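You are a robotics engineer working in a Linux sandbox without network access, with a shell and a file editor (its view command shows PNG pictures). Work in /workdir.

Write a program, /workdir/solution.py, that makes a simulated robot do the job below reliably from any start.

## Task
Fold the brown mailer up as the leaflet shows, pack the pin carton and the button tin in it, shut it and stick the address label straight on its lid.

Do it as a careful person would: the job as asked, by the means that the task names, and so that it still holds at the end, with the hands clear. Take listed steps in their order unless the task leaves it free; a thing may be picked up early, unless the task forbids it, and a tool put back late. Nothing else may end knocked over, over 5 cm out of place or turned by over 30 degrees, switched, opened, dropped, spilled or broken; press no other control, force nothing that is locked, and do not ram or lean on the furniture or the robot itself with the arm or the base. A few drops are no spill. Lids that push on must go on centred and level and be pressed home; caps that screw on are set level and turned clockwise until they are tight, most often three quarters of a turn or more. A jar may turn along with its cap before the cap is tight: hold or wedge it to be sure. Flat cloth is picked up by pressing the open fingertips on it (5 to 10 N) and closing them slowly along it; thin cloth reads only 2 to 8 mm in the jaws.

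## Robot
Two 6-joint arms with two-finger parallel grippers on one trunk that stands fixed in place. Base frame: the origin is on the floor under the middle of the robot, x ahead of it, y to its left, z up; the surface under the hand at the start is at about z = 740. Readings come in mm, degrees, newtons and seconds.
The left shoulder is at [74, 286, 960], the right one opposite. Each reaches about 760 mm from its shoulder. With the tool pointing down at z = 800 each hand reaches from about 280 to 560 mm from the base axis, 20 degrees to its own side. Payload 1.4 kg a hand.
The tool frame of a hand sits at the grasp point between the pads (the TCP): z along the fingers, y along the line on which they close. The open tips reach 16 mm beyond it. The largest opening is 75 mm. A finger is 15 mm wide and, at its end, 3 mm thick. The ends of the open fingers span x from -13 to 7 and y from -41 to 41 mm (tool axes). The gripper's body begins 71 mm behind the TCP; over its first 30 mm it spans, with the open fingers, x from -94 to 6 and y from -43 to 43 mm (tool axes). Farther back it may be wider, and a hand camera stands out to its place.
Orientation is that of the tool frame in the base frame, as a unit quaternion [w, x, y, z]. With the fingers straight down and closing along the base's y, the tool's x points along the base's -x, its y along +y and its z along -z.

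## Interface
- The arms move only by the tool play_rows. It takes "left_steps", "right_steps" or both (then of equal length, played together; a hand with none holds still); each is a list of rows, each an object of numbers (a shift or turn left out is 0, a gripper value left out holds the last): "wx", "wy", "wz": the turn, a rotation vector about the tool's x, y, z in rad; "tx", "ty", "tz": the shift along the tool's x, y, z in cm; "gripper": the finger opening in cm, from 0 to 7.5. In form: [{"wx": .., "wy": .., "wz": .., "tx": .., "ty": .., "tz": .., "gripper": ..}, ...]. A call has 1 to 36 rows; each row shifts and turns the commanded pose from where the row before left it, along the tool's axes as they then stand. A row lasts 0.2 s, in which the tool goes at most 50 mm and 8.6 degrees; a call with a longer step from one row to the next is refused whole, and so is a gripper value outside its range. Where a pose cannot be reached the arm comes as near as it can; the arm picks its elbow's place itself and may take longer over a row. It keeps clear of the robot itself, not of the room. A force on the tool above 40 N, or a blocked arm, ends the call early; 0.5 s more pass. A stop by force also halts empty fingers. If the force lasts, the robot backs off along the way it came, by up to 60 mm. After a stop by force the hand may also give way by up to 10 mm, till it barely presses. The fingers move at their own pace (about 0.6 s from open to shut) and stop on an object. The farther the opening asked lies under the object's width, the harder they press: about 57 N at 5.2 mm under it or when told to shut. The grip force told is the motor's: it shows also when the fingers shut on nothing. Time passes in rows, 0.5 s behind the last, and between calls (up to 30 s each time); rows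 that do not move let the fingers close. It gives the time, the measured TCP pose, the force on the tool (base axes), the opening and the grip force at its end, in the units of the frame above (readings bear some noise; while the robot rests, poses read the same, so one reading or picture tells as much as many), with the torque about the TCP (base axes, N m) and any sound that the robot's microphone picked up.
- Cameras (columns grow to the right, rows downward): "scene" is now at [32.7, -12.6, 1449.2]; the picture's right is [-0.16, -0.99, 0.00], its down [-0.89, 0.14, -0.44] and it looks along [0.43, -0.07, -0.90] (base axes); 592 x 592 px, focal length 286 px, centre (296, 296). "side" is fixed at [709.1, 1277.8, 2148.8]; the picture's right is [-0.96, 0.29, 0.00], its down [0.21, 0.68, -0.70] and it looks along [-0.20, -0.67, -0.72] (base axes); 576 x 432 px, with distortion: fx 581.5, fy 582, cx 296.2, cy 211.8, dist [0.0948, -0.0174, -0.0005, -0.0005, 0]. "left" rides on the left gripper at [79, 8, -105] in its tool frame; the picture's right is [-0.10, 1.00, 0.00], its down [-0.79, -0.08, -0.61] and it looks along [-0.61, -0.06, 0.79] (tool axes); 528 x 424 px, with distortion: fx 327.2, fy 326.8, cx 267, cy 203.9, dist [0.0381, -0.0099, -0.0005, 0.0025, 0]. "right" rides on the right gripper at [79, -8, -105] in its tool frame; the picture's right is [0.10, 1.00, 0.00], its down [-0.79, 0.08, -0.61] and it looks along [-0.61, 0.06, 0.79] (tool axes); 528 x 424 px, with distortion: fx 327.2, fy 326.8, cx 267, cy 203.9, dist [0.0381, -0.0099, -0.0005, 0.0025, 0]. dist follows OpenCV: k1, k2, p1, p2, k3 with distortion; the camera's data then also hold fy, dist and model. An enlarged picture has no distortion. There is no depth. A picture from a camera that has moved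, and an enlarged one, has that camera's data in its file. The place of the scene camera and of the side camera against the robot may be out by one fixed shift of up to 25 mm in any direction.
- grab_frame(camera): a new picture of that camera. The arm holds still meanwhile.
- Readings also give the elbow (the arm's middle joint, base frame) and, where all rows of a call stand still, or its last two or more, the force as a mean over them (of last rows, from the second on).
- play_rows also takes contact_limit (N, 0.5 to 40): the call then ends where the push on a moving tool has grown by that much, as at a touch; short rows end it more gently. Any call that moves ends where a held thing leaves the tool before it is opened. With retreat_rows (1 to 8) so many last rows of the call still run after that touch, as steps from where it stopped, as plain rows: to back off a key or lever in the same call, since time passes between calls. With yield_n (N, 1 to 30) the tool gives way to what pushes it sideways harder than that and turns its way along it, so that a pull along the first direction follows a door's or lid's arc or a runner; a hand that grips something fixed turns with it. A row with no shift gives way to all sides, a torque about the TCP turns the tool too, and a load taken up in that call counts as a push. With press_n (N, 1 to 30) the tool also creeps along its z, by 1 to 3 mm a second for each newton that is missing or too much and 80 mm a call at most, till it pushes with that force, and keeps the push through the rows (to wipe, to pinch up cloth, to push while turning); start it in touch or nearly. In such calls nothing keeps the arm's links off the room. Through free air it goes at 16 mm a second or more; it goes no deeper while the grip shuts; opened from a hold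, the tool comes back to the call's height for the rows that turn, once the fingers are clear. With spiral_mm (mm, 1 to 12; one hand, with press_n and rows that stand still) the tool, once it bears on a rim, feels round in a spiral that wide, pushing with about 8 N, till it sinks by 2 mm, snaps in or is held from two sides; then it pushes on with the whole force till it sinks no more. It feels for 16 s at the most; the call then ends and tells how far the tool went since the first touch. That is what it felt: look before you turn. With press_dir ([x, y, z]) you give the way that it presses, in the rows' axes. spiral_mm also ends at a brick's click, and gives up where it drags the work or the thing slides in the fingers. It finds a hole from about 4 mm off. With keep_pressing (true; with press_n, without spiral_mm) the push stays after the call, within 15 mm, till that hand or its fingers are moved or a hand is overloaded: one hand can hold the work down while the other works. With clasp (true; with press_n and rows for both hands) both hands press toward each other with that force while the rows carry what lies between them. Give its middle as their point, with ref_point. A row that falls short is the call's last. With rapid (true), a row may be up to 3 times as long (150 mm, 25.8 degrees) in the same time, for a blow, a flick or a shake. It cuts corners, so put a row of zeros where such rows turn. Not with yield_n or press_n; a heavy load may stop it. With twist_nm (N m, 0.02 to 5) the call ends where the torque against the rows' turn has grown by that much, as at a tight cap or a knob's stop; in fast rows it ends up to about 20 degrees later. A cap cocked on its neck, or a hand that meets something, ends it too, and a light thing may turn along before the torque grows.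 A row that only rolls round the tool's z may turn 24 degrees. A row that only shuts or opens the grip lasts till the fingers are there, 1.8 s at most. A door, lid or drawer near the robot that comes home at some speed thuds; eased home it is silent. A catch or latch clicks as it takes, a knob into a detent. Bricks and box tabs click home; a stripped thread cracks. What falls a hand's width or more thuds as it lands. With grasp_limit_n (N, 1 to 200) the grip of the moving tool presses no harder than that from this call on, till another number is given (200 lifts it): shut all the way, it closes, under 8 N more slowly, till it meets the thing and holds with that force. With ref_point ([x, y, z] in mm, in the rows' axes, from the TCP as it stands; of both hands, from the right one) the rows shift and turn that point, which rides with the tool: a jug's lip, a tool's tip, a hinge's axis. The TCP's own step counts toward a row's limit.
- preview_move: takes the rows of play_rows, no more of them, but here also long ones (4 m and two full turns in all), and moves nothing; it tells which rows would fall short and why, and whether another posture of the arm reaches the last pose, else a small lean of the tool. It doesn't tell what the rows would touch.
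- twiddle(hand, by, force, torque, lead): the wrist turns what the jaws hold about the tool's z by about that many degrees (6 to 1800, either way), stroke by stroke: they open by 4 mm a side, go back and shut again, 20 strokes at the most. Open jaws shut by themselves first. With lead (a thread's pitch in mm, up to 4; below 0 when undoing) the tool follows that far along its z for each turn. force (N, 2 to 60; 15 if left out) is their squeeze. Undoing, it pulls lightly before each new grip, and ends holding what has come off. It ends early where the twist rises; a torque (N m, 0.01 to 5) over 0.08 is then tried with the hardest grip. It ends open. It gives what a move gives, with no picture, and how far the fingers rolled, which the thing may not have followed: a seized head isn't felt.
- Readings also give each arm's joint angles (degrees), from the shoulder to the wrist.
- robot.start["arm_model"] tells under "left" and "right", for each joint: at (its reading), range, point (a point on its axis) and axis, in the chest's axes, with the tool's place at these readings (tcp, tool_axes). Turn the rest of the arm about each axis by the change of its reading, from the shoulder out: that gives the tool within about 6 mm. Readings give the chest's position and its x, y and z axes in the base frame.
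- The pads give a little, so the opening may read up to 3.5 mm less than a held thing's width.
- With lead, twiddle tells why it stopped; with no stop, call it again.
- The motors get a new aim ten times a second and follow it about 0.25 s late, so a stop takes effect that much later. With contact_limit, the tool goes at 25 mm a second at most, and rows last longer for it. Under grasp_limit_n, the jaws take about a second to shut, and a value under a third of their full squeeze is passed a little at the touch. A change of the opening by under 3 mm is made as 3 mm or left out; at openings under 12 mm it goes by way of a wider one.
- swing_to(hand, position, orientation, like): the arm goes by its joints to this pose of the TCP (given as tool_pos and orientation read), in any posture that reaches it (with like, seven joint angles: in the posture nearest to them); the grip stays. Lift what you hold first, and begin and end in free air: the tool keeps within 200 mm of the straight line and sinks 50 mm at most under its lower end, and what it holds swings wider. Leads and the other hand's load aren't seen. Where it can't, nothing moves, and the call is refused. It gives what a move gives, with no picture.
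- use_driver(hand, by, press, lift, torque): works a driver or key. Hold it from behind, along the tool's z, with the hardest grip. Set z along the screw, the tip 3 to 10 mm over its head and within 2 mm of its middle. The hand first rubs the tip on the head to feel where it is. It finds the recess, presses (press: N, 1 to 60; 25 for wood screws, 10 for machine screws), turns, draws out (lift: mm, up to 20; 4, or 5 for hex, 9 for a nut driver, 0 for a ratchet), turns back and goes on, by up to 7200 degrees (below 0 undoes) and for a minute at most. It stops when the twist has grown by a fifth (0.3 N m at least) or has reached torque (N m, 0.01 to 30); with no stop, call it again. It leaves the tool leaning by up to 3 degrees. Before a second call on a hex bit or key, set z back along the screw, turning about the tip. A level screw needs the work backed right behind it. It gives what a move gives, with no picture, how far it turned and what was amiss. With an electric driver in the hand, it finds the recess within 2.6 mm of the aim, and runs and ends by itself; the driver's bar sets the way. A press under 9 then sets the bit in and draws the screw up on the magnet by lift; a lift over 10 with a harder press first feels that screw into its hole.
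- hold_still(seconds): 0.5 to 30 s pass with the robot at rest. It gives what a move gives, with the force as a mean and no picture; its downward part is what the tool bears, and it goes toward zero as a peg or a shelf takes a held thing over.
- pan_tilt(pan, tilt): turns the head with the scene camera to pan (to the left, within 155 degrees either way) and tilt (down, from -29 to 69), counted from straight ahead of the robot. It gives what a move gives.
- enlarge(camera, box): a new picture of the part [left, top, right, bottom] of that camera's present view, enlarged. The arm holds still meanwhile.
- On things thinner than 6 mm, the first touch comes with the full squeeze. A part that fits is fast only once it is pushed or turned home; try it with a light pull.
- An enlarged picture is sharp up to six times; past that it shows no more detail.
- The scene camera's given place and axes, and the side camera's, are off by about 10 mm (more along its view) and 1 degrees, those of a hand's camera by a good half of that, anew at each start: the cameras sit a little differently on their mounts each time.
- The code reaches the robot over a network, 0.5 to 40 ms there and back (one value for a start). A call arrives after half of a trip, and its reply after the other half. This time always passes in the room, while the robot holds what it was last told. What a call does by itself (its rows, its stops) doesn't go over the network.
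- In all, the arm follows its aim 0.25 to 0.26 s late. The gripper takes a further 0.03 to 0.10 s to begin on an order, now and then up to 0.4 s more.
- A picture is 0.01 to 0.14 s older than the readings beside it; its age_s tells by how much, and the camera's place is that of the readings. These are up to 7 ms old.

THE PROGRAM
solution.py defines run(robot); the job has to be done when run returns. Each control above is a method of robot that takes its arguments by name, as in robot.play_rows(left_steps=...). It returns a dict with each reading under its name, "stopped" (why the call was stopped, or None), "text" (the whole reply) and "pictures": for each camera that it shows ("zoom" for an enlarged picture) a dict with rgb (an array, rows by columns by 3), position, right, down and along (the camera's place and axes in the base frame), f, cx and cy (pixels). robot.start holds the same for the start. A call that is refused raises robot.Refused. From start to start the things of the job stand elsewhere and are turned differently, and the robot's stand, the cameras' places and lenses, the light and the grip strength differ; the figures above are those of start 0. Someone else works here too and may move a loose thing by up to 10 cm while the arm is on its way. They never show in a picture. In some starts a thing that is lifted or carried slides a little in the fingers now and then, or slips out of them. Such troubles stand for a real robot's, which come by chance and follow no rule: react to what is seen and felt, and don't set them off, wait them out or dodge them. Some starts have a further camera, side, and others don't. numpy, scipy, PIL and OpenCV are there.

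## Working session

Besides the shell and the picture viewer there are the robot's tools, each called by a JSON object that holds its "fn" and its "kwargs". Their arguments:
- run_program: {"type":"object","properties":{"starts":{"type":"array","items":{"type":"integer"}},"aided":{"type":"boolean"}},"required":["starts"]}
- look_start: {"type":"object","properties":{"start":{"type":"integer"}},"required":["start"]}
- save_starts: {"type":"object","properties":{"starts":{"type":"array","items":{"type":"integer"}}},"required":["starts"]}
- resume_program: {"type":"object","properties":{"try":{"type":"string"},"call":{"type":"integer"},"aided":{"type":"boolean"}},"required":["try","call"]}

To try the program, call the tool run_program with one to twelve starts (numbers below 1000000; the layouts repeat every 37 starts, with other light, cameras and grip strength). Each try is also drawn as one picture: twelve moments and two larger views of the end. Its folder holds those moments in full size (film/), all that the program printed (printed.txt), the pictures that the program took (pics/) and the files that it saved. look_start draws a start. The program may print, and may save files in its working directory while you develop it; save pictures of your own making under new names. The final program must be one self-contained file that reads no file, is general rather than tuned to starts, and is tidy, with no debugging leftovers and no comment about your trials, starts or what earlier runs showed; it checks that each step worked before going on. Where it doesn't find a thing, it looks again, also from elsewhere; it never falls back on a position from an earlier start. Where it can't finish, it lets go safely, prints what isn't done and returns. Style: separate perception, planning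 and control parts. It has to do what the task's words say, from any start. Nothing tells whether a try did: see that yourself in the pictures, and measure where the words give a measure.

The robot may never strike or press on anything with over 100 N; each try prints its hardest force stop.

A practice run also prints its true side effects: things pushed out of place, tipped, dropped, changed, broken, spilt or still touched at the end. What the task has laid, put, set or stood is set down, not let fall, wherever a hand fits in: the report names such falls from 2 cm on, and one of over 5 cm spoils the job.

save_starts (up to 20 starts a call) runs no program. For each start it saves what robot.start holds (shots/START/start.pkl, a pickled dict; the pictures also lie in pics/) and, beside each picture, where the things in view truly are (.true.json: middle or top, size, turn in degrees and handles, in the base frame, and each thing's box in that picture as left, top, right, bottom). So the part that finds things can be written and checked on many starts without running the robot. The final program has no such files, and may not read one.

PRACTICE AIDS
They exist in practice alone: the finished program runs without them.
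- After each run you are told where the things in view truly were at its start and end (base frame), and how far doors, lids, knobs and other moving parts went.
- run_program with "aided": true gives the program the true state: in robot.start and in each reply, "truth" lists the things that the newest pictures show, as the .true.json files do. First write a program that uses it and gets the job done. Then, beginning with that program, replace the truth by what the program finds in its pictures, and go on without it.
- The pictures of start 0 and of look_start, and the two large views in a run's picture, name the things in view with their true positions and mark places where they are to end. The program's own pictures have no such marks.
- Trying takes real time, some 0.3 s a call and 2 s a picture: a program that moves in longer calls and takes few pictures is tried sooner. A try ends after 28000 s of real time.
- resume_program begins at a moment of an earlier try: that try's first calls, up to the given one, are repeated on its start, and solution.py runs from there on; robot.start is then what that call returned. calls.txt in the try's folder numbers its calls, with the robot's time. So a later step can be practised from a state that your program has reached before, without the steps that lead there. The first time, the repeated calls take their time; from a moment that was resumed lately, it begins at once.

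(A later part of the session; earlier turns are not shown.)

```bash
cd /workdir && cat src/d_plan.py
```

```text
# =========================================================================== planning: room and reach

Step = namedtuple("Step", "pose opening pace wait squeeze force foot exact shape",
                  defaults=(15, 0, 200, None, TIP, False, None))
Step.__doc__ = """A tool pose, reached at pace (mm a row) and kept for wait (s).

The tool exerts force with its point foot; shape is the mailer as it then is.
"""
Plan = namedtuple("Plan", "arm stroke helper hold")
Lead = namedtuple("Lead", "arm spot poses balls")


class Stroke:
    """What one hand does, against the mailer's base: it comes to the first step, works, and leaves."""

    def __init__(self, work, leave, footing=(), touches=(), merit=0):
        self.work, self.leave, self.touches, self.merit = work, leave, touches, merit
        self.steps = work + leave
        self.footing = np.reshape(footing, (-1, 3))
        self.poses = np.array([step.pose for step in self.steps])
        self.openings = np.array([step.opening for step in self.steps], float)

    def room(self, balls, mailer):
        """Least room between an arm's balls at each step and those panels that they are not to touch."""
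        shapes, least = [step.shape or mailer for step in self.steps], 500
        for shape in set(shapes):
            rows = balls[[each is shape for each in shapes]]
            spared = [solid for name, solid in zip(PANELS, shape.solids)
                      if name not in self.touches and not shape.lies_flat(name)]
            least = min(least, clearance(rows, shape.solids, Arm.BEHIND_FINGERS).min(), clearance(rows, spared).min())
        return least


def roomy(strokes, mailer, least=2):
    """Those strokes in which the hand keeps clear of the mailer; more room is a merit."""
    kept = []
    for stroke in strokes:
        room = stroke.room(Arm.hand_balls(stroke.poses, stroke.openings), mailer)
        if room >= least:
            stroke.merit += 2 * min(room, 10) + min(room, 22)
            kept.append(stroke)
    return kept


def clearance(balls, solids, part=Arm.WHOLE):
    """For each row of an arm's balls, the room between them and the nearest solid."""
    room = np.full(len(balls), 500.0)
    for solid in solids:
        room = np.minimum(room, (solid.distance(balls[:, part]) - Arm.RADII[:balls.shape[1]][part]).min(1))
    return room


def apart(balls, others):
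    """For each row of an arm's balls, the room between them and the other arm."""
    squares = (balls ** 2).sum(-1)[..., None] + (others ** 2).sum(-1)[..., None, :] - 2 * balls @ others.swapaxes(-1, -2)
    return (np.sqrt(np.abs(squares)) - Arm.RADII[:, None] - Arm.RADII).min((1, 2))


def height(balls, part):
    return (balls[:, part, 2] - Arm.RADII[part]).min(1) - TABLE


def sweep(arm, start, end, mm=40, degrees=7):
    """Rows of a straight move in joint space."""
    T = linkage(np.linspace(start, end, 21), arm.side)[0]
    far, angle = gap(T[:-1], T[1:])
    count = int(max(1, np.ceil(20 * max(far.max() / mm, angle.max() / degrees))))
    return np.linspace(start, end, count + 1)[1:]


class Planner:
    """Chooses hands, strokes, ways through free air, and places for the mailer."""

    HANDY = np.array([430, 0, -90])  # the place of the mailer that suits both hands best

    def __init__(self, world, arms):
        self.world, self.arms = world, arms
        self.random = np.random.default_rng(0)

    def other(self, arm):
        return next(each for each in self.arms if each is not arm)

    def room(self, balls, spare=()):
        """Room of an arm's balls from the robot's body and the things beside the mailer."""
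        things = [solid for name, solid in self.world.things.items() if name not in spare]
        return clearance(balls, things + [BEAM])

    def path(self, arm, goal, opening, load=None):
        """Rows that take an arm through free air to the joint readings goal; load holds points of what it carries."""
        others, mailer = self.other(arm).standing, self.world.mailer

        def room(rows):
            balls = arm.balls(rows, opening)
            rooms = [self.room(balls), apart(balls, others) - 10, height(balls, Arm.WHOLE)]
            if mailer:
                rooms.append(clearance(apply(inverse(mailer.base), balls), mailer.solids))
            if load is not None:
                carried = np.array([apply(T, load) for T in arm.pose_at(rows)])
                rooms += [solid.distance(apply(inverse(mailer.base), carried)).min(1) for solid in mailer.solids]
                rooms += [solid.distance(carried).min(1) for solid in self.world.things.values()]
            return np.array(rooms), balls[:, 0]

        ends, tips = room(np.array([arm.aim, goal]))

        def free(a, b):
            rows = sweep(arm, a, b, 15, 5)
            left, tip = room(rows)
            needed = np.minimum(25, (ends[:, None] - 3 + 0.1 * norm(tip[:, None] - tips)).min(2))
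            return (left >= needed).all()

        if free(arm.aim, goal):
            return sweep(arm, arm.aim, goal)
        nodes = np.vstack([arm.aim, goal, self.stations(arm, goal)])
        lengths = norm((nodes[:, None] - nodes) * [3, 3, 3, 1.5, 1.5, 1]) + 0.2
        checked = set()
        for _ in range(1500):
            cost, before = dijkstra(lengths, indices=1, return_predecessors=True)
            if not np.isfinite(cost[0]):
                break
            route = [0]
            while route[-1] != 1:
                route.append(before[route[-1]])
            for a, b in zip(route, route[1:]):
                if (a, b) not in checked and not free(nodes[a], nodes[b]):
                    lengths[a, b] = lengths[b, a] = 0
                    break
                checked.add((a, b))
            else:
                return np.vstack([sweep(arm, nodes[a], nodes[b]) for a, b in zip(route, route[1:])])
        raise Trouble(f"no free way for the {arm.hand} arm")

    def stations(self, arm, goal):
        """Postures by way of which an arm may go to goal."""
        ends = arm.pose_at(np.array([arm.aim, goal]))
        poses = [frame(up * EZ) @ T @ frame(-back * EZ) for T in ends
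                 for up, back in ((40, 0), (100, 0), (180, 0), (0, 50), (0, 110), (70, 70))]
        for share in self.random.uniform(0, 1, 50):
            T = arm.pose_at(arm.aim + share * (goal - arm.aim))
            poses.append(frame(self.random.uniform([-130, -150, 0], [100, 150, 220])) @ T)
        rows, slack = arm.reach(np.array(poses))
        return np.vstack([rows[slack > 3], self.parked(arm)])

    @staticmethod
    def parked(arm):
        return arm.reach(frame([250, 440 * arm.side, 1010], attitude(15 * arm.side)))[0]

    def outlooks(self, arm, point, attitudes, distances):
        """Those postures in free air from which an arm's camera sees a point, and the way from the point to the camera."""
        poses = np.array([looking_at(point, R, distance) for R in attitudes for distance in distances])
        rows, slack = arm.reach(poses)
        balls, mailer = arm.balls(rows, 75), self.world.mailer
        room = np.minimum(self.room(balls), height(balls, Arm.WHOLE) - 70)
        if mailer:
            room = np.minimum(room, clearance(apply(inverse(mailer.base), balls), mailer.solids))
        free = (slack > 5) & (room > 35)
        if not free.any():
            raise Trouble(f"the {arm.hand} camera cannot be brought to look")
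        return rows[free], (poses[free] @ arm.mount)[:, :3, 3] - point

    def vantage(self, arm, aside=0):
        """The posture in which an arm's camera overlooks the mailer from the arm's own side."""
        corners = self.world.mailer.corners if self.world.mailer else np.array([[450, 0, TABLE]])
        middle = (corners.min(0) + corners.max(0)) / 2 - np.ptp(corners[:, 2]) / 8 * EZ
        attitudes = [attitude(-arm.side * heading, pitch) for heading in range(0, 111, 10) for pitch in range(5, 46, 5)]
        rows, ways = self.outlooks(arm, middle, attitudes, (360, 410, 460, 510))
        return rows[norm(ways - turn(EZ, -arm.side * (65 + aside)) @ [-330, 0, 350]).argmin()]

    def close_looks(self, arm, point, distances):
        """Postures from which an arm's camera sees a point, and for each how many degrees it looks off the vertical."""
        attitudes = [attitude(bearing(point - arm.shoulder) + heading, pitch, roll)
                     for heading, pitch, roll in product(range(-100, 101, 20), range(-36, 37, 12), range(-30, 31, 15))]
        rows, ways = self.outlooks(arm, point, attitudes, distances)
        return rows, np.degrees(np.arccos(unit(ways)[:, 2]))

    def round_trip(self, arm, point, count):
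        """Postures as unlike each other as may be, from which an arm's camera sees a point."""
        rows, slants = self.close_looks(arm, point, (280, 380))
        chosen, rows = [rows[slants.argmin()]], rows[slants < 56]
        while len(chosen) < count:
            chosen.append(rows[norm(rows[:, None] - chosen).min(1).argmax()])
        trip = [chosen.pop(0)]
        while chosen:
            trip.append(chosen.pop(norm(chosen - trip[-1]).argmin()))
        return trip

    @staticmethod
    def slack(arm, stroke, bases):
        """Degrees that an arm keeps from its limits in a stroke, for each frame of the mailer's base."""
        rows, slack = arm.reach(bases[:, None] @ stroke.poses, exact=False)
        jumps = np.abs(np.diff(rows, axis=1)).max((1, 2)) > 1.3
        return np.where(jumps, -1, slack.min(1))

    def try_stroke(self, arm, stroke, base, margin, spare=()):
        """The arm's balls through a stroke, or None if it would run into something."""
        if (self.world.on_table(apply(base, stroke.footing)) < 8 + margin).any():
            return None
        balls = arm.balls(arm.reach(base @ stroke.poses, exact=False)[0], stroke.openings)
        if self.room(balls, spare).min() < 6 + margin or height(balls, Arm.BEHIND_FINGERS).min() < 3:
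            return None
        if height(balls, Arm.WHOLE).min() < -5:
            return None
        return balls if stroke.room(apply(inverse(base), balls), self.world.mailer) >= 1 else None

    def choose(self, strokes, holds, bases, margin=0, spare=(), arms=None):
        """The first of the bases at which one of the strokes can be done, and the best plan for it there.

        The other hand does one of the holds meanwhile, unless that is None.
        """
        def ranked(options, arms=None):
            pairs = list(product(arms or self.arms, options))
            slack = np.array([self.slack(arm, stroke, bases) for arm, stroke in pairs]).reshape(-1, len(bases))
            merit = np.array([stroke.merit for _, stroke in pairs])[:, None]
            return pairs, np.where(slack > 2.5 + margin / 4, np.minimum(slack, 20) + merit, -np.inf)

        def fitting(pairs, scores, base):
            for i in np.argsort(-scores)[:np.isfinite(scores).sum()]:
                balls = self.try_stroke(*pairs[i], base, margin, spare)
                if balls is not None:
                    yield (*pairs[i], balls)

        if not strokes or holds == []:
            return None, None
        pairs, scores = ranked(strokes, arms)
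        indices = np.flatnonzero(np.isfinite(scores).any(0))
        bases, scores = bases[indices], scores[:, indices]
        helping, help_scores = ranked(holds) if holds and len(bases) else (None, None)
        for k, base in enumerate(bases):
            helpers = None
            for arm, stroke, balls in fitting(pairs, scores[:, k], base):
                if not holds:
                    return indices[k], Plan(arm, stroke, None, None)
                if helpers is None:
                    helpers = list(fitting(helping, help_scores[:, k], base))
                pairings = [(apart(balls, others[len(hold.work) - 1]).min(), rank, helper, hold)
                            for rank, (helper, hold, others) in enumerate(helpers) if helper is not arm]
                pairings = [each for each in pairings if each[0] > 18 + margin / 2]
                if pairings:
                    return indices[k], Plan(arm, stroke, *max(pairings, key=lambda p: min(p[0], 70) - p[1] / 2)[2:])
        return None, None

    def here(self, strokes, holds=None, **options):
        return self.choose(strokes, holds, self.world.mailer.base[None], **options)[1]

    def slides(self):
        """Places to which the mailer can be slid, what it costs to get there, and the place before each."""
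        mailer = self.world.mailer
        axes = [np.arange(250, 620, 20), np.arange(-320, 380, 20), np.arange(0, 360, 10.0)]
        places = np.stack(np.meshgrid(*axes, indexing="ij"), -1)
        index = np.arange(places.size // 3).reshape(places.shape[:3])
        places = places.reshape(-1, 3)
        start = (norm((places - mailer.place)[:, :2]) + abs(wrap(places[:, 2] - mailer.place[2]))).argmin()

        cell, corner = 4, np.array([-100, -800, 0])
        floor = np.stack(np.meshgrid(np.arange(300), np.arange(400), 0, indexing="ij"), -1)[:, :, 0] * cell + corner
        floor = floor + (TABLE + 5) * EZ
        free = np.min([solid.distance(floor) for solid in self.world.things.values()] + [norm(floor[..., :2]) - 60], 0)
        rim = np.vstack([apply(mailer.folded(name), np.vstack([hull, along_outline(hull, 30, 10)[0]]))
                         for name, hull in HULLS.items()])
        turned = rim @ turn(EZ, axes[2]).transpose(0, 2, 1)
        spots = (places[::len(axes[2]), None, None, :2] + turned[..., :2]).reshape(len(places), -1, 2)
        cells = np.clip(np.round((spots - corner[:2]) / cell).astype(int), 0, [299, 399])
        room = free[cells[..., 0], cells[..., 1]].min(1)
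        room = np.minimum(room, np.where(rim[:, 2] > 25, spots[..., 0] - 165, 500).min(1))
        support = np.minimum(self.world.on_table(places), self.world.on_table(spots.mean(1))) - 35
        room = np.minimum(room, support)
        toll = 1 + (np.maximum(30 - room, 0) / 8) ** 2 + 20 * np.maximum(4 - room, 0)

        sources, targets, costs = [], [], []
        for dx, dy, dyaw in product((-1, 0, 1), repeat=3):
            a = index[max(0, -dx):len(axes[0]) - max(0, dx), max(0, -dy):len(axes[1]) - max(0, dy)].ravel()
            b = np.roll(index, (-dx, -dy, -dyaw), (0, 1, 2)).ravel()[a]
            sources.append(a), targets.append(b)
            costs.append(norm(np.array([20 * dx, 20 * dy, 20 * dyaw])) * (toll[a] + toll[b]) / 2)
        graph = coo_matrix((np.concatenate(costs), (np.concatenate(sources), np.concatenate(targets))))
        cost, before = dijkstra(graph.tocsr(), indices=start, return_predecessors=True)
        corners = level_frame(places, 0)[:, :2] @ np.c_[HULLS["base"], np.ones(4)].T
        steady = self.world.on_table(corners.transpose(0, 2, 1)).min(1) > 0
        return places, np.where(steady & (room > 10), cost, np.inf), before

    def route(self, strokes, holds=None, **options):
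        """Places through which the mailer is slid to where one of the strokes can be done."""
        places, cost, before = self.slides()
        cost = cost + 2 * np.hypot(norm(places[:, :2] - self.HANDY[:2]), 6 * wrap(places[:, 2] - self.HANDY[2]))
        order = np.argsort(cost)[:min(3000, np.isfinite(cost).sum())]
        for margin, first in product((12, 4), range(0, len(order), 200)):
            chunk = order[first:first + 200]
            found, _ = self.choose(strokes, holds, level_frame(places[chunk], TABLE + CARD / 2), margin, **options)
            if found is not None:
                nodes = [chunk[found]]
                while before[nodes[-1]] >= 0:
                    nodes.append(before[nodes[-1]])
                route = np.vstack([self.world.mailer.place, places[nodes[-2::-1] or nodes]])
                route[:, 2] = np.unwrap(route[:, 2], period=360)
                route[1:-1] = (route[:-2] + 2 * route[1:-1] + route[2:]) / 4
                return route
        return None

    def leads(self, arm, bases):
        """Ways in which a hand's shut fingertips can stay on a spot of the mailer while that goes through some frames."""
        mailer, leads, back = self.world.mailer, [], np.linalg.inv(bases)[:, None]
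        for spot, aside, pitch in product(firm_spots(mailer), (-45, 0, 45), (14, 32)):
            points = bases[:, :3] @ np.r_[spot, 1]
            poses = tool_at(points, attitude(bearing(points - arm.shoulder) + aside, pitch), lowest_corner(pitch))
            good = self.world.on_table(points) > 20
            for above in (frame(9 * EZ) @ poses, hovering(poses)):
                rows, slack = arm.reach(above, exact=False)
                balls = arm.balls(rows, 0)
                against = (back[..., :3, :3] @ balls[..., None])[..., 0] + back[..., :3, 3]
                good &= (slack > 6) & (self.room(balls) > 10) & (clearance(against, mailer.solids) > 5)
            count = np.r_[good, False].argmin()
            if count > 1:
                leads.append(Lead(arm, spot, poses[:count], arm.balls(arm.reach(poses[:count])[0], 0)))
        return leads

    def drag(self, route):
        """How both hands slide the mailer as far as they can along a route, as a stroke for each, and where that ends."""
        def worth(pair, count):
            return count + min(norm(pair[0].spot - pair[1].spot), 300) / 80

        bases, best, score = level_frame(route, TABLE + CARD / 2), None, 0
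        pairs = [(pair, min(len(lead.poses) for lead in pair)) for pair in product(*(self.leads(arm, bases) for arm in self.arms))
                 if norm(pair[0].spot - pair[1].spot) > 115]
        for pair, most in sorted(pairs, key=lambda each: -worth(*each)):
            if worth(pair, most) + 0.5 <= score:
                break
            room = apart(pair[0].balls[:most], pair[1].balls[:most])
            count = np.r_[room > 35, False].argmin()
            if count > 1 and worth(pair, count) + min(room[:count].min() / 200, 0.5) > score:
                best, score = (pair, count), worth(pair, count) + min(room[:count].min() / 200, 0.5)
        if best is None:
            raise Trouble("the mailer cannot be slid")
        pair, count = best
        return {lead.arm: dragging(inverse(bases[0]) @ lead.poses[:count]) for lead in pair}, route[count - 1]

    def fetch(self, name):
        """A plan that slides an item to where it is easier to pick up, and the shift that it makes."""
        world, item = self.world, self.world.things[name]
        rim = apply(item.T, np.vstack([item.outline, along_outline(item.outline, 20)[0]]))

        def room(shift):
            points = rim + shift
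            rooms = [solid.distance(points).min() for each, solid in world.things.items() if each != name]
            rooms += [solid.distance(apply(inverse(world.mailer.base), points)).min() for solid in world.mailer.solids]
            return min(rooms + [world.on_table(points.mean(0)) - 10])

        def cost(shift):
            far = norm((item.T[:3, 3] + shift - self.arms[0].shoulder)[:2])
            return abs(far - 390) + 0.3 * norm(shift) + 2 * max(0, 50 - room(shift))

        shifts = [length * turn(EZ, angle)[:, 0] for length in (40, 80, 120, 160) for angle in range(0, 360, 20)]
        for shift in sorted(shifts, key=cost):
            if all(room(shift * share) > min(12, room(0 * shift) - 1) for share in np.linspace(0.1, 1, 10)):
                plan = self.here(item_slides(world.mailer, item, shift), spare=[name])
                if plan:
                    return plan, shift
        raise Trouble(f"the {name} is out of reach")
```

```bash
cd /workdir && sed -n 1,260p src/e_strokes.py
```

```text
# =========================================================================== planning: the strokes

RAISED = 20  # degrees from which on a finger gets under a flap
# Where along its crease, and how far out, a flat flap has a free edge.
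EDGES = {"front": list(product((-65, -35, 35, 65), [57.6])), "back": [(-102, 55.5), (102, 55.5)]}
# Where along its crease and how far out a raised flap can be pinched, with the hand's heading and pitch.
EAR_GRIPS = [(x, 38, heading, pitch) for x, heading in ((-124, 0), (124, 180)) for pitch in (46, 50, 53)]
GRIPS = {"front": list(product((-55, 0, 55), [32], (0, 180), (0, 25, 45))) + EAR_GRIPS, "back": EAR_GRIPS,
         "tuck": [(x, 32, heading, pitch) for x, heading in ((-12, 0), (12, 180)) for pitch in (25, 42, 56)],
         "wingR": [(-14, 30, 180, -pitch) for pitch in (30, 43, 54)], "wingL": [(14, 30, 0, -pitch) for pitch in (30, 43, 54)],
         **dict.fromkeys(("innerL", "innerR"), list(product([0], [32], (0, 180), (0, 25, 45))))}


def sprung_back(degrees):
    """What a crease keeps of a fold at which it was held for some seconds."""
    return max(0, 0.62 * (degrees - 14))


def lowest_corner(pitch, y=0.0):
    """Point of a fingertip that touches first."""
    return TIP + [np.clip(pitch, -6.5, 6.5), y, 0]


def over_flap(degrees, radius, x=0.0):
    """Point of a crease's frame that lies on the flap when it is folded that far."""
    return np.array([x, radius * cosd(degrees), radius * sind(degrees)])


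def presses(mailer, force=10):
    """Ways to hold the mailer down with two spread fingertips."""
    spots = [(x * side, 0, opening) for x, opening in ((45, 50), (122, 70), (180, 70), (192, 50)) for side in (-1, 1)]
    spots += [(0, y, 70) for y in (-70, 0, 80, 150)]
    flat = [Prism(np.eye(4), HULLS[name], CARD) for name in PANELS if mailer.lies_flat(name)]
    strokes = []
    for (x, y, opening), heading, pitch in product(spots, range(0, 360, 20), (8, 22, 36)):
        R, tip = attitude(heading, pitch), lowest_corner(pitch)
        tips = np.array([x, y, 0]) + np.outer([-1, 1], R[:, 1]) * (opening / 2 + 7)
        if np.min([solid.distance(tips) for solid in flat], 0).max() <= 0:
            def at(z, back=0):
                return tool_at(np.array([x, y, z]) - back * R[:, 2], R, tip)
            above, on = Step(at(25, 50), opening, 25), Step(at(1), opening, 5)
            strokes.append(Stroke([above, Step(at(8), opening, 25), on, on._replace(force=-force * EZ, foot=tip)],
                                  [on, Step(at(12), opening, 8), above], tips, (), -np.hypot(x, y) / 30))
    return roomy(strokes, mailer, 6)


def side_grips(mailer, held=None):
    """Ways to hold the mailer by a finished side wall, in another shape if that is given."""
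    strokes, held = [], held or mailer
    for (letter, x), heading, pitch in product((("L", -89.9), ("R", 89.9)), (90, -90), (0, 15, 28, 40)):
        if mailer.side_is_home(letter):
            R = attitude(heading, pitch)
            above, on = (tool_at(np.array([x, -10, 34]) - back * R[:, 2], R) for back in (85, 0))
            tipped = held.folded("base") @ on
            foot = apply(inverse(tipped), [93.3 * np.sign(held["heel"]), 0, 0])
            strokes.append(Stroke([Step(above, 36), Step(on, 36, exact=True), Step(on, 0, wait=0.2),
                                   Step(tipped, 0, force=-4 * EZ, foot=foot, shape=held)],
                                  [Step(on, 0), Step(on, 36, wait=0.2), Step(above, 36)], (), side_panels(letter), 10))
    return roomy(strokes, mailer)


def rim_presses(mailer):
    """Ways to hold the mailer down by the top of a side wall, clear of the lid's wings."""
    strokes = []
    for (letter, x), heading, pitch, lean in product((("L", -89), ("R", 89)), (90, -90), (0, 15, 30, 42), (17, 23)):
        R = turn(EY, lean * np.sign(x)) @ attitude(heading, pitch)
        above, near, on = (Step(tool_at(np.array([x, -18, z]) - back * R[:, 2], R, lowest_corner(pitch)), 0)
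                           for z, back in ((70, 60), (66, 0), (60, 0)))
        work = [above, near._replace(exact=True), on._replace(pace=3), on._replace(pace=5, force=-16 * EZ)]
        strokes.append(Stroke(work, [on._replace(pace=5), near, above], [x, -18, 0], side_panels(letter), -lean))
    return roomy(strokes, mailer.but(lid=60), 1)


def with_holds(mailer, strokes, within=250):
    """The strokes, and the ways in which the other hand can hold the mailer without meeting what they fold."""
    shapes = {step.shape for stroke in strokes[:1] for step in stroke.steps if step.shape}
    moved = [solid for shape in shapes for name, solid in zip(PANELS, shape.solids)
             if not np.allclose(shape.folded(name), mailer.folded(name))]
    options = side_grips(mailer) + presses(mailer, 15)
    held = [hold.work[-1] for hold in options]
    room = clearance(Arm.hand_balls(np.array([step.pose for step in held]), [step.opening for step in held]), moved)
    holds = [hold for hold, each in zip(options, room) if each > 8 and abs(hold.poses[2, 0, 3]) < within]
    return strokes, holds


def firm_spots(mailer):
    """Points of the mailer that can be pressed on."""
    flat = [solid for name, solid in zip(PANELS, mailer.solids) if mailer.lies_flat(name)]
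    spots = []
    for letter, side in (("L", -1), ("R", 1)):
        if mailer.side_is_home(letter):
            spots += [np.array([89.5 * side, y, 60]) for y in (-18, 0)]
            continue
        for x, y in ((62, 0), (122, 0), (182, 0), (115, -80), (115, 80), (45, -80), (45, 100), (100, 170), (40, 235)):
            if min(solid.distance(np.array([x * side, y, 0])) for solid in flat) < 2:
                spots.append(np.array([x * side, y, 1.0]))
    return spots


def hovering(poses):
    return frame(25 * EZ) @ poses @ frame(-50 * EZ)


def dragging(poses, force=11):
    """The stroke of one of two hands that slide the mailer; all but the last two steps of its leave are the slide."""
    def at(pose, pull=0):
        return Step(pose, 0, 5, force=force * (TABLE_FRICTION * pull - EZ), foot=lowest_corner(90))
    pulls = unit(np.gradient(poses[:, :3] @ np.r_[TIP, 1], axis=0))
    work = [Step(hovering(poses[0]), 0), Step(frame(8 * EZ) @ poses[0], 0, 25), Step(poses[0], 0, 5), at(poses[0])]
    slide = [at(pose, pull) for pose, pull in zip(poses, pulls)] + [at(poses[-1])]
    return Stroke(work, slide + [Step(frame(6 * EZ) @ poses[-1], 0, 8), Step(hovering(poses[-1]), 0, 25)])


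def lifts(mailer, name, tops=(58, 50, 42, 34)):
    """Ways to raise a low flap: one fingertip stands at its crease, the other takes its edge, and the hand rolls."""
    C, now = mailer.crease(name), max(mailer[name], 0)
    if name == "back":
        tops = [min(68, 74 - now)]  # with a low back wall the lid's weight would tip the mailer
    strokes = []
    for (x, length), heading, pitch, top in product(EDGES[name], (0, 180), (0, 10, 18), tops):
        span, inner = length * cosd(now) + 2, -cosd(heading) / 2
        if name == "back" and x * inner > 0:
            x += np.sign(x) * 0.6 * now  # a finger widens upward, and must not meet the lid

        def at(roll, z, opening, y=-3):
            R = turn(EX, roll) @ attitude(heading, pitch)
            return C @ tool_at(np.array([x, y, z]), R, lowest_corner(pitch, inner * opening))

        def rolled(roll, press, squeeze, wait=0, share=1):
            return Step(at(roll, 1.4, span), span - 12, 6, wait, squeeze, -press * C[:3, :3] @ [0, 0.1, 1],
                        lowest_corner(pitch, inner * span * share), shape=mailer.but(**{name: now + roll + 3}))
        wide, loose, kept = span + 9, min(75, span + 16), mailer.but(**{name: sprung_back(now + top + 4)})
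        work = [Step(at(-2.8, 60, wide, -6), wide), Step(at(-2.8, 6, wide, -6), wide, 20, exact=True),
                Step(at(-2.8, 1, wide, -6), wide, 3), rolled(-2.8, 26, 14, 0, 0.7)._replace(opening=wide),
                rolled(-2.8, 26, 14, 0.6, 0.7), rolled(min(top - 5, 28), 26, 14), rolled((top + min(top, 28)) / 2, 22, 8),
                rolled(top, 28 - top / 5, 8, 7)]
        rest = max(0, kept[name] - now - 3)
        leave = [rolled(rest, 12, 8), rolled(rest, 4, 200, 0.6)._replace(opening=loose, pose=at(rest, 1.4, loose)),
                 Step(at(rest, 25, loose), loose, 8, shape=kept), Step(at(0, 75, loose), loose, 20, shape=kept)]
        strokes.append(Stroke(work, leave, apply(C, [x, -3, 0]), hanging_on(name), top - pitch / 2))
    return roomy(strokes, mailer)


def gripped(mailer, name):
    """The mailer once a flap is between shut fingers, which cannot lie as low as the flap can."""
    return mailer.but(**{name: mailer[name] + max(0, 33 - mailer.slope(name))})


def pinches(mailer, name, course, way_back, wait=0, press=0, merit=0):
    """Ways to take a flap by its faces and to lead the mailer through the shapes of a course and of the way back."""
    first = gripped(mailer, name)
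    under = 57 * sind(first[name] - mailer[name]) + np.interp(first.slope(name), [33, 70], [7, 12]) + 2 * abs(mailer["heel"])
    nearest = ((under + 3) * cosd(first.slope(name)) + 1 - first.crease(name)[2, 3]) / sind(first.slope(name))
    reach = 90 if any(abs(mailer[each]) > 15 for each in hanging_on(name)[1:] if "ear" in each) else 140
    strokes = []
    for x, radius, heading, pitch in (grip for grip in GRIPS[name] if abs(grip[0]) < reach):
        radius = max(radius, nearest + 7 * sind(pitch))

        def at(shape, opening, back=0, **options):
            angle = shape[name]
            R = turn(EX, angle - 90) @ attitude(heading, pitch)
            spot = over_flap(angle, radius, x) + over_flap(angle + 90, max(0, opening / 2 - under)) - back * R[:, 2]
            return Step(shape.crease(name) @ tool_at(spot, R), opening, shape=shape, **options)
        work = [at(first, under + 16, 70)._replace(shape=mailer), at(first, under + 16, exact=True), at(first, 0, wait=0.2)]
        work += [at(shape, 0, force=-press * EZ if press else None) for shape in course]
        work[-1] = work[-1]._replace(wait=wait)
        if course[-1]["heel"]:
            work[-1] = work[-1]._replace(foot=apply(inverse(work[-1].pose), [93.3 * np.sign(course[-1]["heel"]), -54, 0]))
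        leave = [at(shape, 0) for shape in way_back]
        leave += [leave[-1]._replace(opening=26, wait=0.2), leave[-1]._replace(opening=30, pose=leave[-1].pose @ frame(-70 * EZ))]
        strokes.append(Stroke(work, leave, (), hanging_on(name), merit))
    return roomy(strokes, mailer)


def pinch_folds(mailer, name, tops, wait=8):
    """Ways to fold a pinched flap on, and to hold it there while the crease takes its set."""
    first, strokes = gripped(mailer, name), []
    for top in tops:
        folded, kept = mailer.but(**{name: top}), mailer.but(**{name: max(first[name], sprung_back(top))})
        strokes += pinches(mailer, name, first.towards(folded, 8), folded.towards(kept, 4), wait, merit=-top / 4)
    return strokes


def wall_pushes(mailer, name, top):
    """Ways to push a lifted wall over with the shut fingertips; the back wall is at first pushed by a wing.

    To stay upright a wall has to be pressed well past the angle at which its ears meet the side walls.
    """
    now, kept = mailer[name], min(top - 6, 88)
    rising = np.r_[np.arange(now, min(top, 136), 14), [angle for angle in (137, 144) if angle < top], top]
    angles = np.r_[rising, np.arange(min(top - 12, 137), kept, -14), kept]
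    shapes, C, last = [mailer.but(**{name: angle}) for angle in angles], mailer.crease(name), len(rising) - 1
    normals = np.array([C[:3, :3] @ over_flap(angle + 90, 1) for angle in angles])
    forces = np.outer(np.interp(angles, [134, 144, 152], [0, 11, 21]), -EZ)
    over, strokes = np.interp(angles, [92, 134], [0, 1]), []
    for side, heading, lean, twist in product((-1, 1), range(0, 360, 15), (45, 58, 72), range(0, 360, 30)):
        start = np.array([115 * side, 108] if name == "back" else [40 * side, 47])
        spots = [apply(C, over_flap(angle, out, x)) for angle, (x, out) in
                 zip(angles, start + np.outer(over, [40 * side, 47] - start))]
        R = attitude(heading, lean + over * (14 - lean)) @ turn(EZ, twist)
        if normals[0] @ R[0, :, 2] < -0.52:
            continue
        depths = [sunk(tool_at(spot, each), shape, hanging_on(name), normal)
                  for spot, each, shape, normal in zip(spots, R, shapes, normals)]

        def at(i, off=0, back=0, **options):
            spot = spots[i] - (depths[i] + off) * normals[i] - back * R[i, :, 2]
            force = forces[i] + (angles[i] > now and not off) * normals[i] * 90 / norm(spots[i][1:] - C[1:3, 3])
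            return Step(tool_at(spot, R[i]), 0, 10, force=force, shape=shapes[i], **options)
        if max(depths) < 17:
            work = [at(0, 8, 55), at(0, 8, exact=True)] + [at(i) for i in range(last)] + [at(last, wait=7)]
            leave = [at(i) for i in range(last + 1, len(angles) - 1)] + [at(-1, 8), at(-1, 14, 55)]
            strokes.append(Stroke(work, leave, apply(C, [40 * side, 0, 0]), hanging_on(name), -max(depths)))
    return with_holds(mailer, roomy(strokes, mailer, 6))


def sunk(pose, mailer, names, normal):
    """How far the shut fingers at a pose have to be drawn back against the normal to lie outside some panels."""
    fingers = slice(2 * len(Arm.FINGER))
    balls, radii, depth = Arm.hand_balls(pose[None], 0)[0, fingers], Arm.RADII[fingers], 0
    for name, solid in zip(PANELS, mailer.solids):
        if name in names:
            under = (balls @ solid.normals.T - solid.limits).max(-1) < radii
            depth = np.max((balls - solid.T[:3, 3]) @ normal + radii + CARD / 2, where=under, initial=depth)
    return depth


def wall_holds(mailer, held):
    """Ways to hold the mailer in a shape by a finished side wall, or else by its front wall."""
    kept = mailer.but(front=max(mailer["front"], 86))
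    return side_grips(mailer, held) + pinches(mailer, "front", mailer.towards(held, 2), [kept], press=5)


def side_lifts(mailer, letter):
    """Ways to draw an outer wall up by its inner wall, which the other hand tips off the table."""
    outer, inner, far = "outer" + letter, "inner" + letter, "outer" + "LR".replace(letter, "")
    held = mailer.but(front=91, heel=8 if letter == "L" else -8, **{far: max(mailer[far], 8)})
    up, kept = (held.but(**{outer: angle, inner: 4}) for angle in (90, sprung_back(90)))
    strokes = pinches(held, inner, gripped(held, inner).towards(up, 8), up.towards(kept, 3), 3)
    return strokes, wall_holds(mailer, held)


def pushes(mailer, name, course, way_back, spots, wait):
    """Ways to push a flap through a course with the shut fingertips, at one of the spots (along its crease, out)."""
    shapes, top = [mailer] + course + way_back, len(course)
    creases, angles = np.array([shape.crease(name) for shape in shapes]), np.array([shape[name] for shape in shapes])
    normals = np.array([C[:3, :3] @ over_flap(angle + 90, 1) for C, angle in zip(creases, angles)])
    rests = [max(angles[0], sprung_back(angle)) for angle in np.maximum.accumulate(angles)]
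    torques = CREASE_SPRING * crease_length(name) * np.maximum(angles - rests, 0)
    shares, strokes = (angles - angles[0]) / (angles[top] - angles[0]), []
    for heading, lean, swing, twist in product(range(0, 360, 24), (25, 40, 55), (0, 35), range(0, 360, 40)):
        R = turn(creases[0, :3, 0], swing * shares) @ attitude(heading, lean) @ turn(EZ, twist)
        facing = np.einsum("nij,ni->nj", R, normals)
        for rank, (x, radius) in enumerate(spots if facing[0, 2] > -0.4 and facing[top, 2] > 0 else ()):
            def at(i, off=0, rise=0, **options):
                off += CARD / 2 + np.abs(facing[i]) @ [6.5, 3, 0]
                spot = apply(creases[i], over_flap(angles[i], radius, x)) - off * normals[i] + rise * (EZ - R[i, :, 2]) / 2
                return Step(tool_at(spot, R[i]), 0, force=normals[i] * torques[i] / radius, shape=shapes[i], **options)
```

```bash
cd /workdir && sed -n 260,500p src/e_strokes.py
```

```text
                return Step(tool_at(spot, R[i]), 0, force=normals[i] * torques[i] / radius, shape=shapes[i], **options)
            work = [at(0, 20, 70), at(0, 20, exact=True)] + [at(i) for i in range(top)] + [at(top, wait=wait)]
            leave = [at(i) for i in range(top + 1, len(shapes) - 1)] + [at(-1, 7), at(-1, 9, 70)]
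            strokes.append(Stroke(work, leave, (), hanging_on(name), -swing / 10 - 10 * rank))
    return roomy(strokes, mailer, 6)


def ear_pushes(mailer, name, top):
    """An ear is best pushed low down, where that does not bend its wall back."""
    folded, kept = mailer.but(**{name: top}), mailer.but(**{name: sprung_back(top) - 12})
    spots = [(height * np.sign(mailer.crease(name)[2, 0]), 37) for height in (-12, 4)]
    return pushes(mailer, name, mailer.towards(folded, 6), folded.towards(kept, 3), spots, 6)


def roll_overs(mailer, letter):
    """Ways to roll a raised side over the ears and to press it home, while the other hand keeps the front upright.

    The leading fingertip rides on the inner wall; the trailing one comes to lie outside the outer wall.
    """
    holds, mailer = wall_holds(mailer, mailer.but(front=91)), mailer.but(front=91)
    side, (outer, top, inner) = 1 if letter == "R" else -1, side_panels(letter)[:3]
    now, curl = mailer[outer], mailer[top] + mailer[inner]

    def riding(upright, curled, roll, off=CARD / 2, out=190):
        more = max(0, curled - curl)
        bend = min(90, mailer[top] + 0.7 * more)
        shape = mailer.but(**{outer: upright, top: bend, inner: curl + more - bend})
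        x, _, z = apply(shape.folded(inner), [side * out, 0, -off]) * [side, 1, 1]
        opening = (4 - (x - 93.3) * sind(upright) + z * cosd(upright)) / sind(upright + roll)
        return x, z, roll, np.clip(opening, 45, 70), shape

    def scooping(upright, radius, roll, off):
        _, x, z = over_flap(upright, radius) + over_flap(upright - 90, off) + over_flap(180 - roll, 75)
        return 93.3 + x, z, roll, 75, mailer.but(**{outer: upright})

    if curl < 78:
        way = [riding(now, 0, 40, 40, 225), riding(now, 0, 40, 18), riding(now + 8, curl + 22, 40),
               riding(75, curl + 22, 40), riding(90, curl + 28, 38), riding(90, max(80, curl + 28), 33)]
    else:
        roll = np.clip(90 - now, 30, 55)
        way = [scooping(now, 115, roll, 8), scooping(now, 36, roll, 7), scooping(72, 46, 38, 1), scooping(90, 44, 38, 2)]
    way.append(riding(90, max(115, curl + 10), 20, out=196))
    way += [(x, z, 0, opening, mailer.but(**{outer: 90, top: 90, inner: angle}))
            for x, z, opening, angle in ((62, 26, 35, 52), (63, 8, 33, 66))]
    home, strokes = mailer.but(**{outer: 90, top: 90, inner: 90}), []
    for pitch in (26, 34, 42):
        def at(x, z, roll, opening, shape=home, press=0, **options):
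            R = attitude(90, pitch, side * roll)
            tip = lowest_corner(pitch, side * opening / 2)
            return Step(tool_at(np.array([side * x, -4, z]), R, tip), opening, force=-press * EZ, foot=tip, shape=shape,
                        **options)
        work = [at(*way[0]), at(*way[1], exact=True)] + [at(*row, pace=8) for row in way[2:-1]] + [at(*way[-1], pace=8, wait=3)]
        work.append(at(86.9, 12, 0, 6, pace=5, wait=0.2))
        for snug in (8, 8.5, 7.5):  # sliding down the double wall draws the tabs into their slots
            work += [at(81.9, 12, 0, 16, wait=0.2), at(81.9, 16, 0, 16), at(89.9 - snug / 2, 16, 0, snug, wait=0.2),
                     at(89.9 - snug / 2, 14, 0, snug, press=27, pace=8), at(89.9 - snug / 2, 6, 0, snug)]
        leave = [at(79.9, 10, 0, 20, wait=0.2), at(58, 16, 0, 60), at(52, 85, 0, 75)]
        strokes.append(Stroke(work, leave, [side * 85, 0, 0], side_panels(letter)))
    return roomy(strokes, mailer), holds


def wing_squeezes(mailer, letter):
    """Ways to lay a half folded wing flat on the lid: the fingers slide astride the lid's side, and shut."""
    name, side = "wing" + letter, 1 if letter == "R" else -1
    flat, strokes = mailer.but(**{name: 171}), []
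    for pitch in (38, 48, 58):
        def at(shape, off=0, back=0, **options):
            angle, R = shape[name], turn(EX, -90) @ attitude(90 + 90 * side, pitch)
            _, x, z = over_flap(angle, 34) + over_flap(angle - 90, off + CARD / 2)
            behind = np.interp(angle, [80, 110], [7, CARD / 2]) + off / 3
            spot = np.array([side * (82.3 + x), 178, (z - behind) / 2]) - back * R[:, 2]
            return Step(shape.folded("lid") @ tool_at(spot, R, TIP - 5 * EX), z + behind, shape=shape, **options)
        kept, over = mailer.but(**{name: 92}), mailer.but(**{name: 120})
        work = [at(mailer, 12, 60), at(mailer, 12, exact=True), at(mailer, pace=5)]
        work += [at(shape, pace=5, wait=0.4 * (shape[name] > 119), force=-1.5 * side * EX)
                 for shape in mailer.towards(over, 3) + over.towards(flat, 2)]
        work.append(at(flat, wait=8)._replace(opening=0))
        leave = [at(shape, pace=8) for shape in flat.towards(kept, 4)] + [at(kept, 8), at(kept, 12, 60)]
        strokes.append(Stroke(work, leave, (), [name, "lid", "tuck"]))
    return roomy(strokes, mailer)


def tuck_folds(mailer):
    """Ways to break the tuck flap's crease in with the lid upright."""
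    strokes = []
    for top in (80, 88, 96):
        folded, kept = mailer.but(tuck=top, lid=-5), mailer.but(tuck=sprung_back(top), lid=min(mailer["lid"], 15))
        strokes += pinches(mailer, "tuck", mailer.towards(folded, 8), folded.towards(kept, 3), 3, 2, top)
    return strokes, side_grips(mailer)


def top_pushes(mailer, name, top, radius):
    """Ways to push the tuck flap or the lid over, so that it keeps a part of that fold."""
    folded, kept = mailer.but(**{name: top}), mailer.but(**{name: sprung_back(top) - 6})
    return pushes(mailer, name, mailer.towards(folded, 6), folded.towards(kept, 3), [(0, radius)], 5), rim_presses(mailer)


def tuck_ins(mailer):
    """Ways to lower the lid astride its front crease; the leading fingertip guides the tuck flap behind the front wall.

    So as not to slip, that fingertip goes where the springs of both creases are in balance.
    """
    lid, tuck, strokes = mailer["lid"], mailer["tuck"], []
    balanced = [(np.clip(lid + (angle - tuck) * (1 + 2.6 * cosd(angle)), lid, 63), angle) for angle in np.linspace(tuck, 80, 5)]
    for heading, pitch in product((0, 180), (10, 25, 40, 50)):
        def at(lid, tuck, radius=39, off=0, **options):
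            shape = mailer.but(lid=lid, tuck=tuck)
            spot = apply(shape.folded("tuck"), [10 * cosd(heading), 216.6 + radius, -CARD / 2 - off])
            roll, force = np.interp(lid, [40, 60], [0, 8]) * (tuck > 100), shape.folded("tuck")[:3, 2] * (tuck - mailer["tuck"]) / 18
            opening = min(72, (radius * sind(tuck) + CARD) / cosd(lid - roll) + max(0, 110 - tuck))
            tip = lowest_corner(pitch, -cosd(heading) * opening / 2)
            return Step(tool_at(spot, turn(EX, roll) @ attitude(heading, pitch), tip), opening, 4, force=force, shape=shape, **options)
        work = [at(lid - 6, tuck, off=30), at(lid - 6, tuck, off=2, exact=True)] + [at(*row) for row in balanced]
        work += [at(min(59, balanced[-1][0]), 92), at(54, 112, 37, wait=0.6), at(63, 112, 30), at(73, 110, 21, wait=0.6)]
        tip, R = lowest_corner(pitch, cosd(heading) * 25), turn(EX, 15) @ attitude(heading, pitch)
        on = Step(tool_at(np.array([0, -24, 58]), R, tip), 50, 6, foot=tip, shape=mailer.but(lid=91, tuck=88))
        work += [on, on._replace(force=-10 * EZ, wait=1)]
        leave = [on, on._replace(opening=75, wait=0.4), on._replace(opening=75, pose=frame(70 * EZ) @ on.pose)]
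        strokes.append(Stroke(work, leave, [0, -30, 0], ["lid", "tuck"]))
    return roomy(strokes, mailer), rim_presses(mailer)


def lid_presses(mailer):
    """Ways to press the lid home."""
    shut, strokes = mailer.but(lid=91, tuck=89), []
    for heading, pitch in product(range(0, 360, 30), (10, 25)):
        def at(shape, up=0, **options):
            spot = apply(shape.folded("lid"), [0, 200, -CARD / 2]) + up * EZ
            return Step(tool_at(spot, attitude(heading, pitch), lowest_corner(pitch)), 0, 6, shape=shape, **options)
        work = [at(mailer, 60), at(mailer, 10)] + [at(shape) for shape in mailer.towards(shut, 3)]
        strokes.append(Stroke(work + [at(shut, force=-14 * EZ, wait=8)], [at(shut), at(shut, 70)], [0, -34, 0], ["lid"]))
    return roomy(strokes, mailer)


def item_grip(pitch, heading=0):
    """Tool frame, against an item's middle, in which the fingers lie against its long sides."""
    return tool_at(np.array([-5 * cosd(heading), 0, -4.5]), attitude(heading, pitch), lowest_corner(pitch))


def item_picks(mailer, item, squeeze=0):
    """Ways to pick an item up such that the hand fits between the mailer's front and its lid."""
    strokes, T = [], inverse(mailer.base) @ item.T
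    for pitch, heading in product((27, 31, 35), (0, 180)):
        def at(up, opening, **options):
            return Step(frame(up * EZ) @ T @ item_grip(pitch, heading), opening, **options)
        work = [at(60, 75), at(24, 75, exact=True), at(0, 75, pace=6), at(0, 0, squeeze=squeeze, wait=1.6)]
        strokes.append(Stroke(work, [at(22, 0, squeeze=squeeze, pace=6)], merit=-3 * abs(pitch - 31)))
    return strokes


def item_drops(mailer, grip, width, squeeze, x):
    """Ways to set a held item down lengthwise on the mailer's floor."""
    strokes = []
    for yaw in (90, -90):
        def at(up, opening=0, aside=0, **options):
            spot = [x - aside * np.sign(x), 2.5 - max(0, up - 70) / 2, CARD / 2 + ITEM_HEIGHT / 2 + up]
            return Step(frame(spot, turn(EZ, yaw)) @ grip, opening or width, squeeze=squeeze, **options)
        work = [at(95), at(66, exact=True), at(10, pace=8), at(-1, pace=3)]
        strokes.append(Stroke(work, [at(0, width + 7, 1, wait=0.6), at(24, width + 7, 1, pace=6), at(95, width + 7, 8)], [x, 0, 0],
                              side_panels("R" if x > 0 else "L")))
    return roomy(strokes, mailer)


def item_slides(mailer, item, shift):
    """Ways to slide an item over the table under two fingertips."""
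    strokes, T = [], inverse(mailer.base)
    for heading, pitch in product(range(0, 360, 30), (7, 25, 42)):
        def at(share, up, press=0, pull=0, pace=8):
            tip, force = lowest_corner(pitch), press * (pull * unit(shift) - EZ)
            pose = tool_at(item.T[:3, 3] + share * shift + (ITEM_HEIGHT / 2 + up) * EZ, attitude(heading, pitch), tip)
            return Step(T @ pose, 24, pace, force=T[:3, :3] @ force, foot=tip)
        work = [at(0, 50), at(0, 8)._replace(exact=True), at(0, 0, 4, pace=3), at(0, 0, 4, 0.5), at(1, 0, 4, 0.5), at(1, 0, 4)]
        strokes.append(Stroke(work, [at(1, 0), at(1, 50)]))
    return strokes


LABEL_FREE = 73  # how far the label stands out of the fingers
LABEL_GRIPS = list(product((0, -15, 15, -30, 30, -45, 45), (1, -1)))  # degrees off the label's length, and which finger is on top


def label_grip(along, up, dip, swing, flip):
    """Tool frame, against the flat label, that holds its near end dipping towards the far end."""
    return tool_at(np.array([18 * sind(swing), along, up]), turn(EX, -dip) @ turn(EZ, swing) @ np.c_[flip * EX, -flip * EZ, EY])


def peeled(length, dip, *grip):
    """Tool frame at which so much of the label is off what it sticks to."""
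    return label_grip(LABEL[1] / 2 - LABEL_FREE + length * (1 - cosd(dip)), length * sind(dip), dip, *grip)


def label_picks(mailer, label, grip):
    """Ways to take the label by the end that stands out of its feeder, and to peel it off."""
    strokes, T = [], inverse(mailer.base) @ label
    for dip in (20, 32, 44, 54, 62):
        def at(length, opening, back=0, **options):
            return Step(T @ peeled(length, dip, *grip) @ frame(-back * EZ), opening, **options)
        work = [at(0, 30, 45), at(0, 30, 18, exact=True), at(0, 30, pace=5, exact=True), at(0, 0, wait=1.2)]
        strokes.append(Stroke(work, [at(length, 0, pace=4) for length in (80, 110)], merit=-abs(dip - 35) / 2))
    return strokes


def label_seat(mailer):
    """Frame of the label on the lid, as on the leaflet."""
    return mailer.folded("lid") @ frame([20, 165.5, -CARD / 2], turn(EX, 180))


def label_lays(mailer, grip, askew=np.eye(4)):
    """Ways to roll the label onto the lid from its far end on; askew is how the tool sits off the meant grip."""
    strokes = []
    for dip in (24, 32, 40):
        def at(pose, opening=0, shift=(0, 0, 0), **options):
            return Step(label_seat(mailer) @ frame(shift) @ pose @ askew @ frame(-grip[1] * opening / 2 * EY), opening, **options)
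        first = label_grip(LABEL[1] / 2 - LABEL_FREE * cosd(dip + 6), LABEL_FREE * sind(dip + 6), dip, *grip)
        work = [at(first, shift=40 * EZ), at(first, shift=7 * EZ, exact=True), at(first, pace=2)]
        work += [at(peeled(length, dip, *grip), pace=4) for length in (60, 35, 14)]
        leave = [at(peeled(14, dip, *grip), 14, (0, -back, up), pace=pace, wait=wait)
                 for back, up, pace, wait in ((0, 0, 2, 0.8), (24, 0, 2, 0), (50, 30, 8, 0))]
        strokes.append(Stroke(work, leave, (), ["lid"], -dip / 2 - abs(grip[0]) / 2))
    return strokes


def label_dabs(mailer, spots):
    """Ways to press the label on at some spots, one after the other."""
    strokes = []
    for heading, pitch in product(range(0, 360, 20), (15, 30, 45)):
        def at(spot, up, **options):
            pose = tool_at(apply(label_seat(mailer), [*spot, up]), attitude(heading, pitch), lowest_corner(pitch))
            return Step(pose, 0, 6, **options)
        work = [at(spots[0], 50)]
        for spot in spots:
            work += [at(spot, 8), at(spot, 0), at(spot, 0, force=-7 * EZ, wait=0.2), at(spot, 0), at(spot, 8)]
        strokes.append(Stroke(work[:-2], work[-2:] + [at(spots[-1], 50)], (), ["lid"]))
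    return strokes
```

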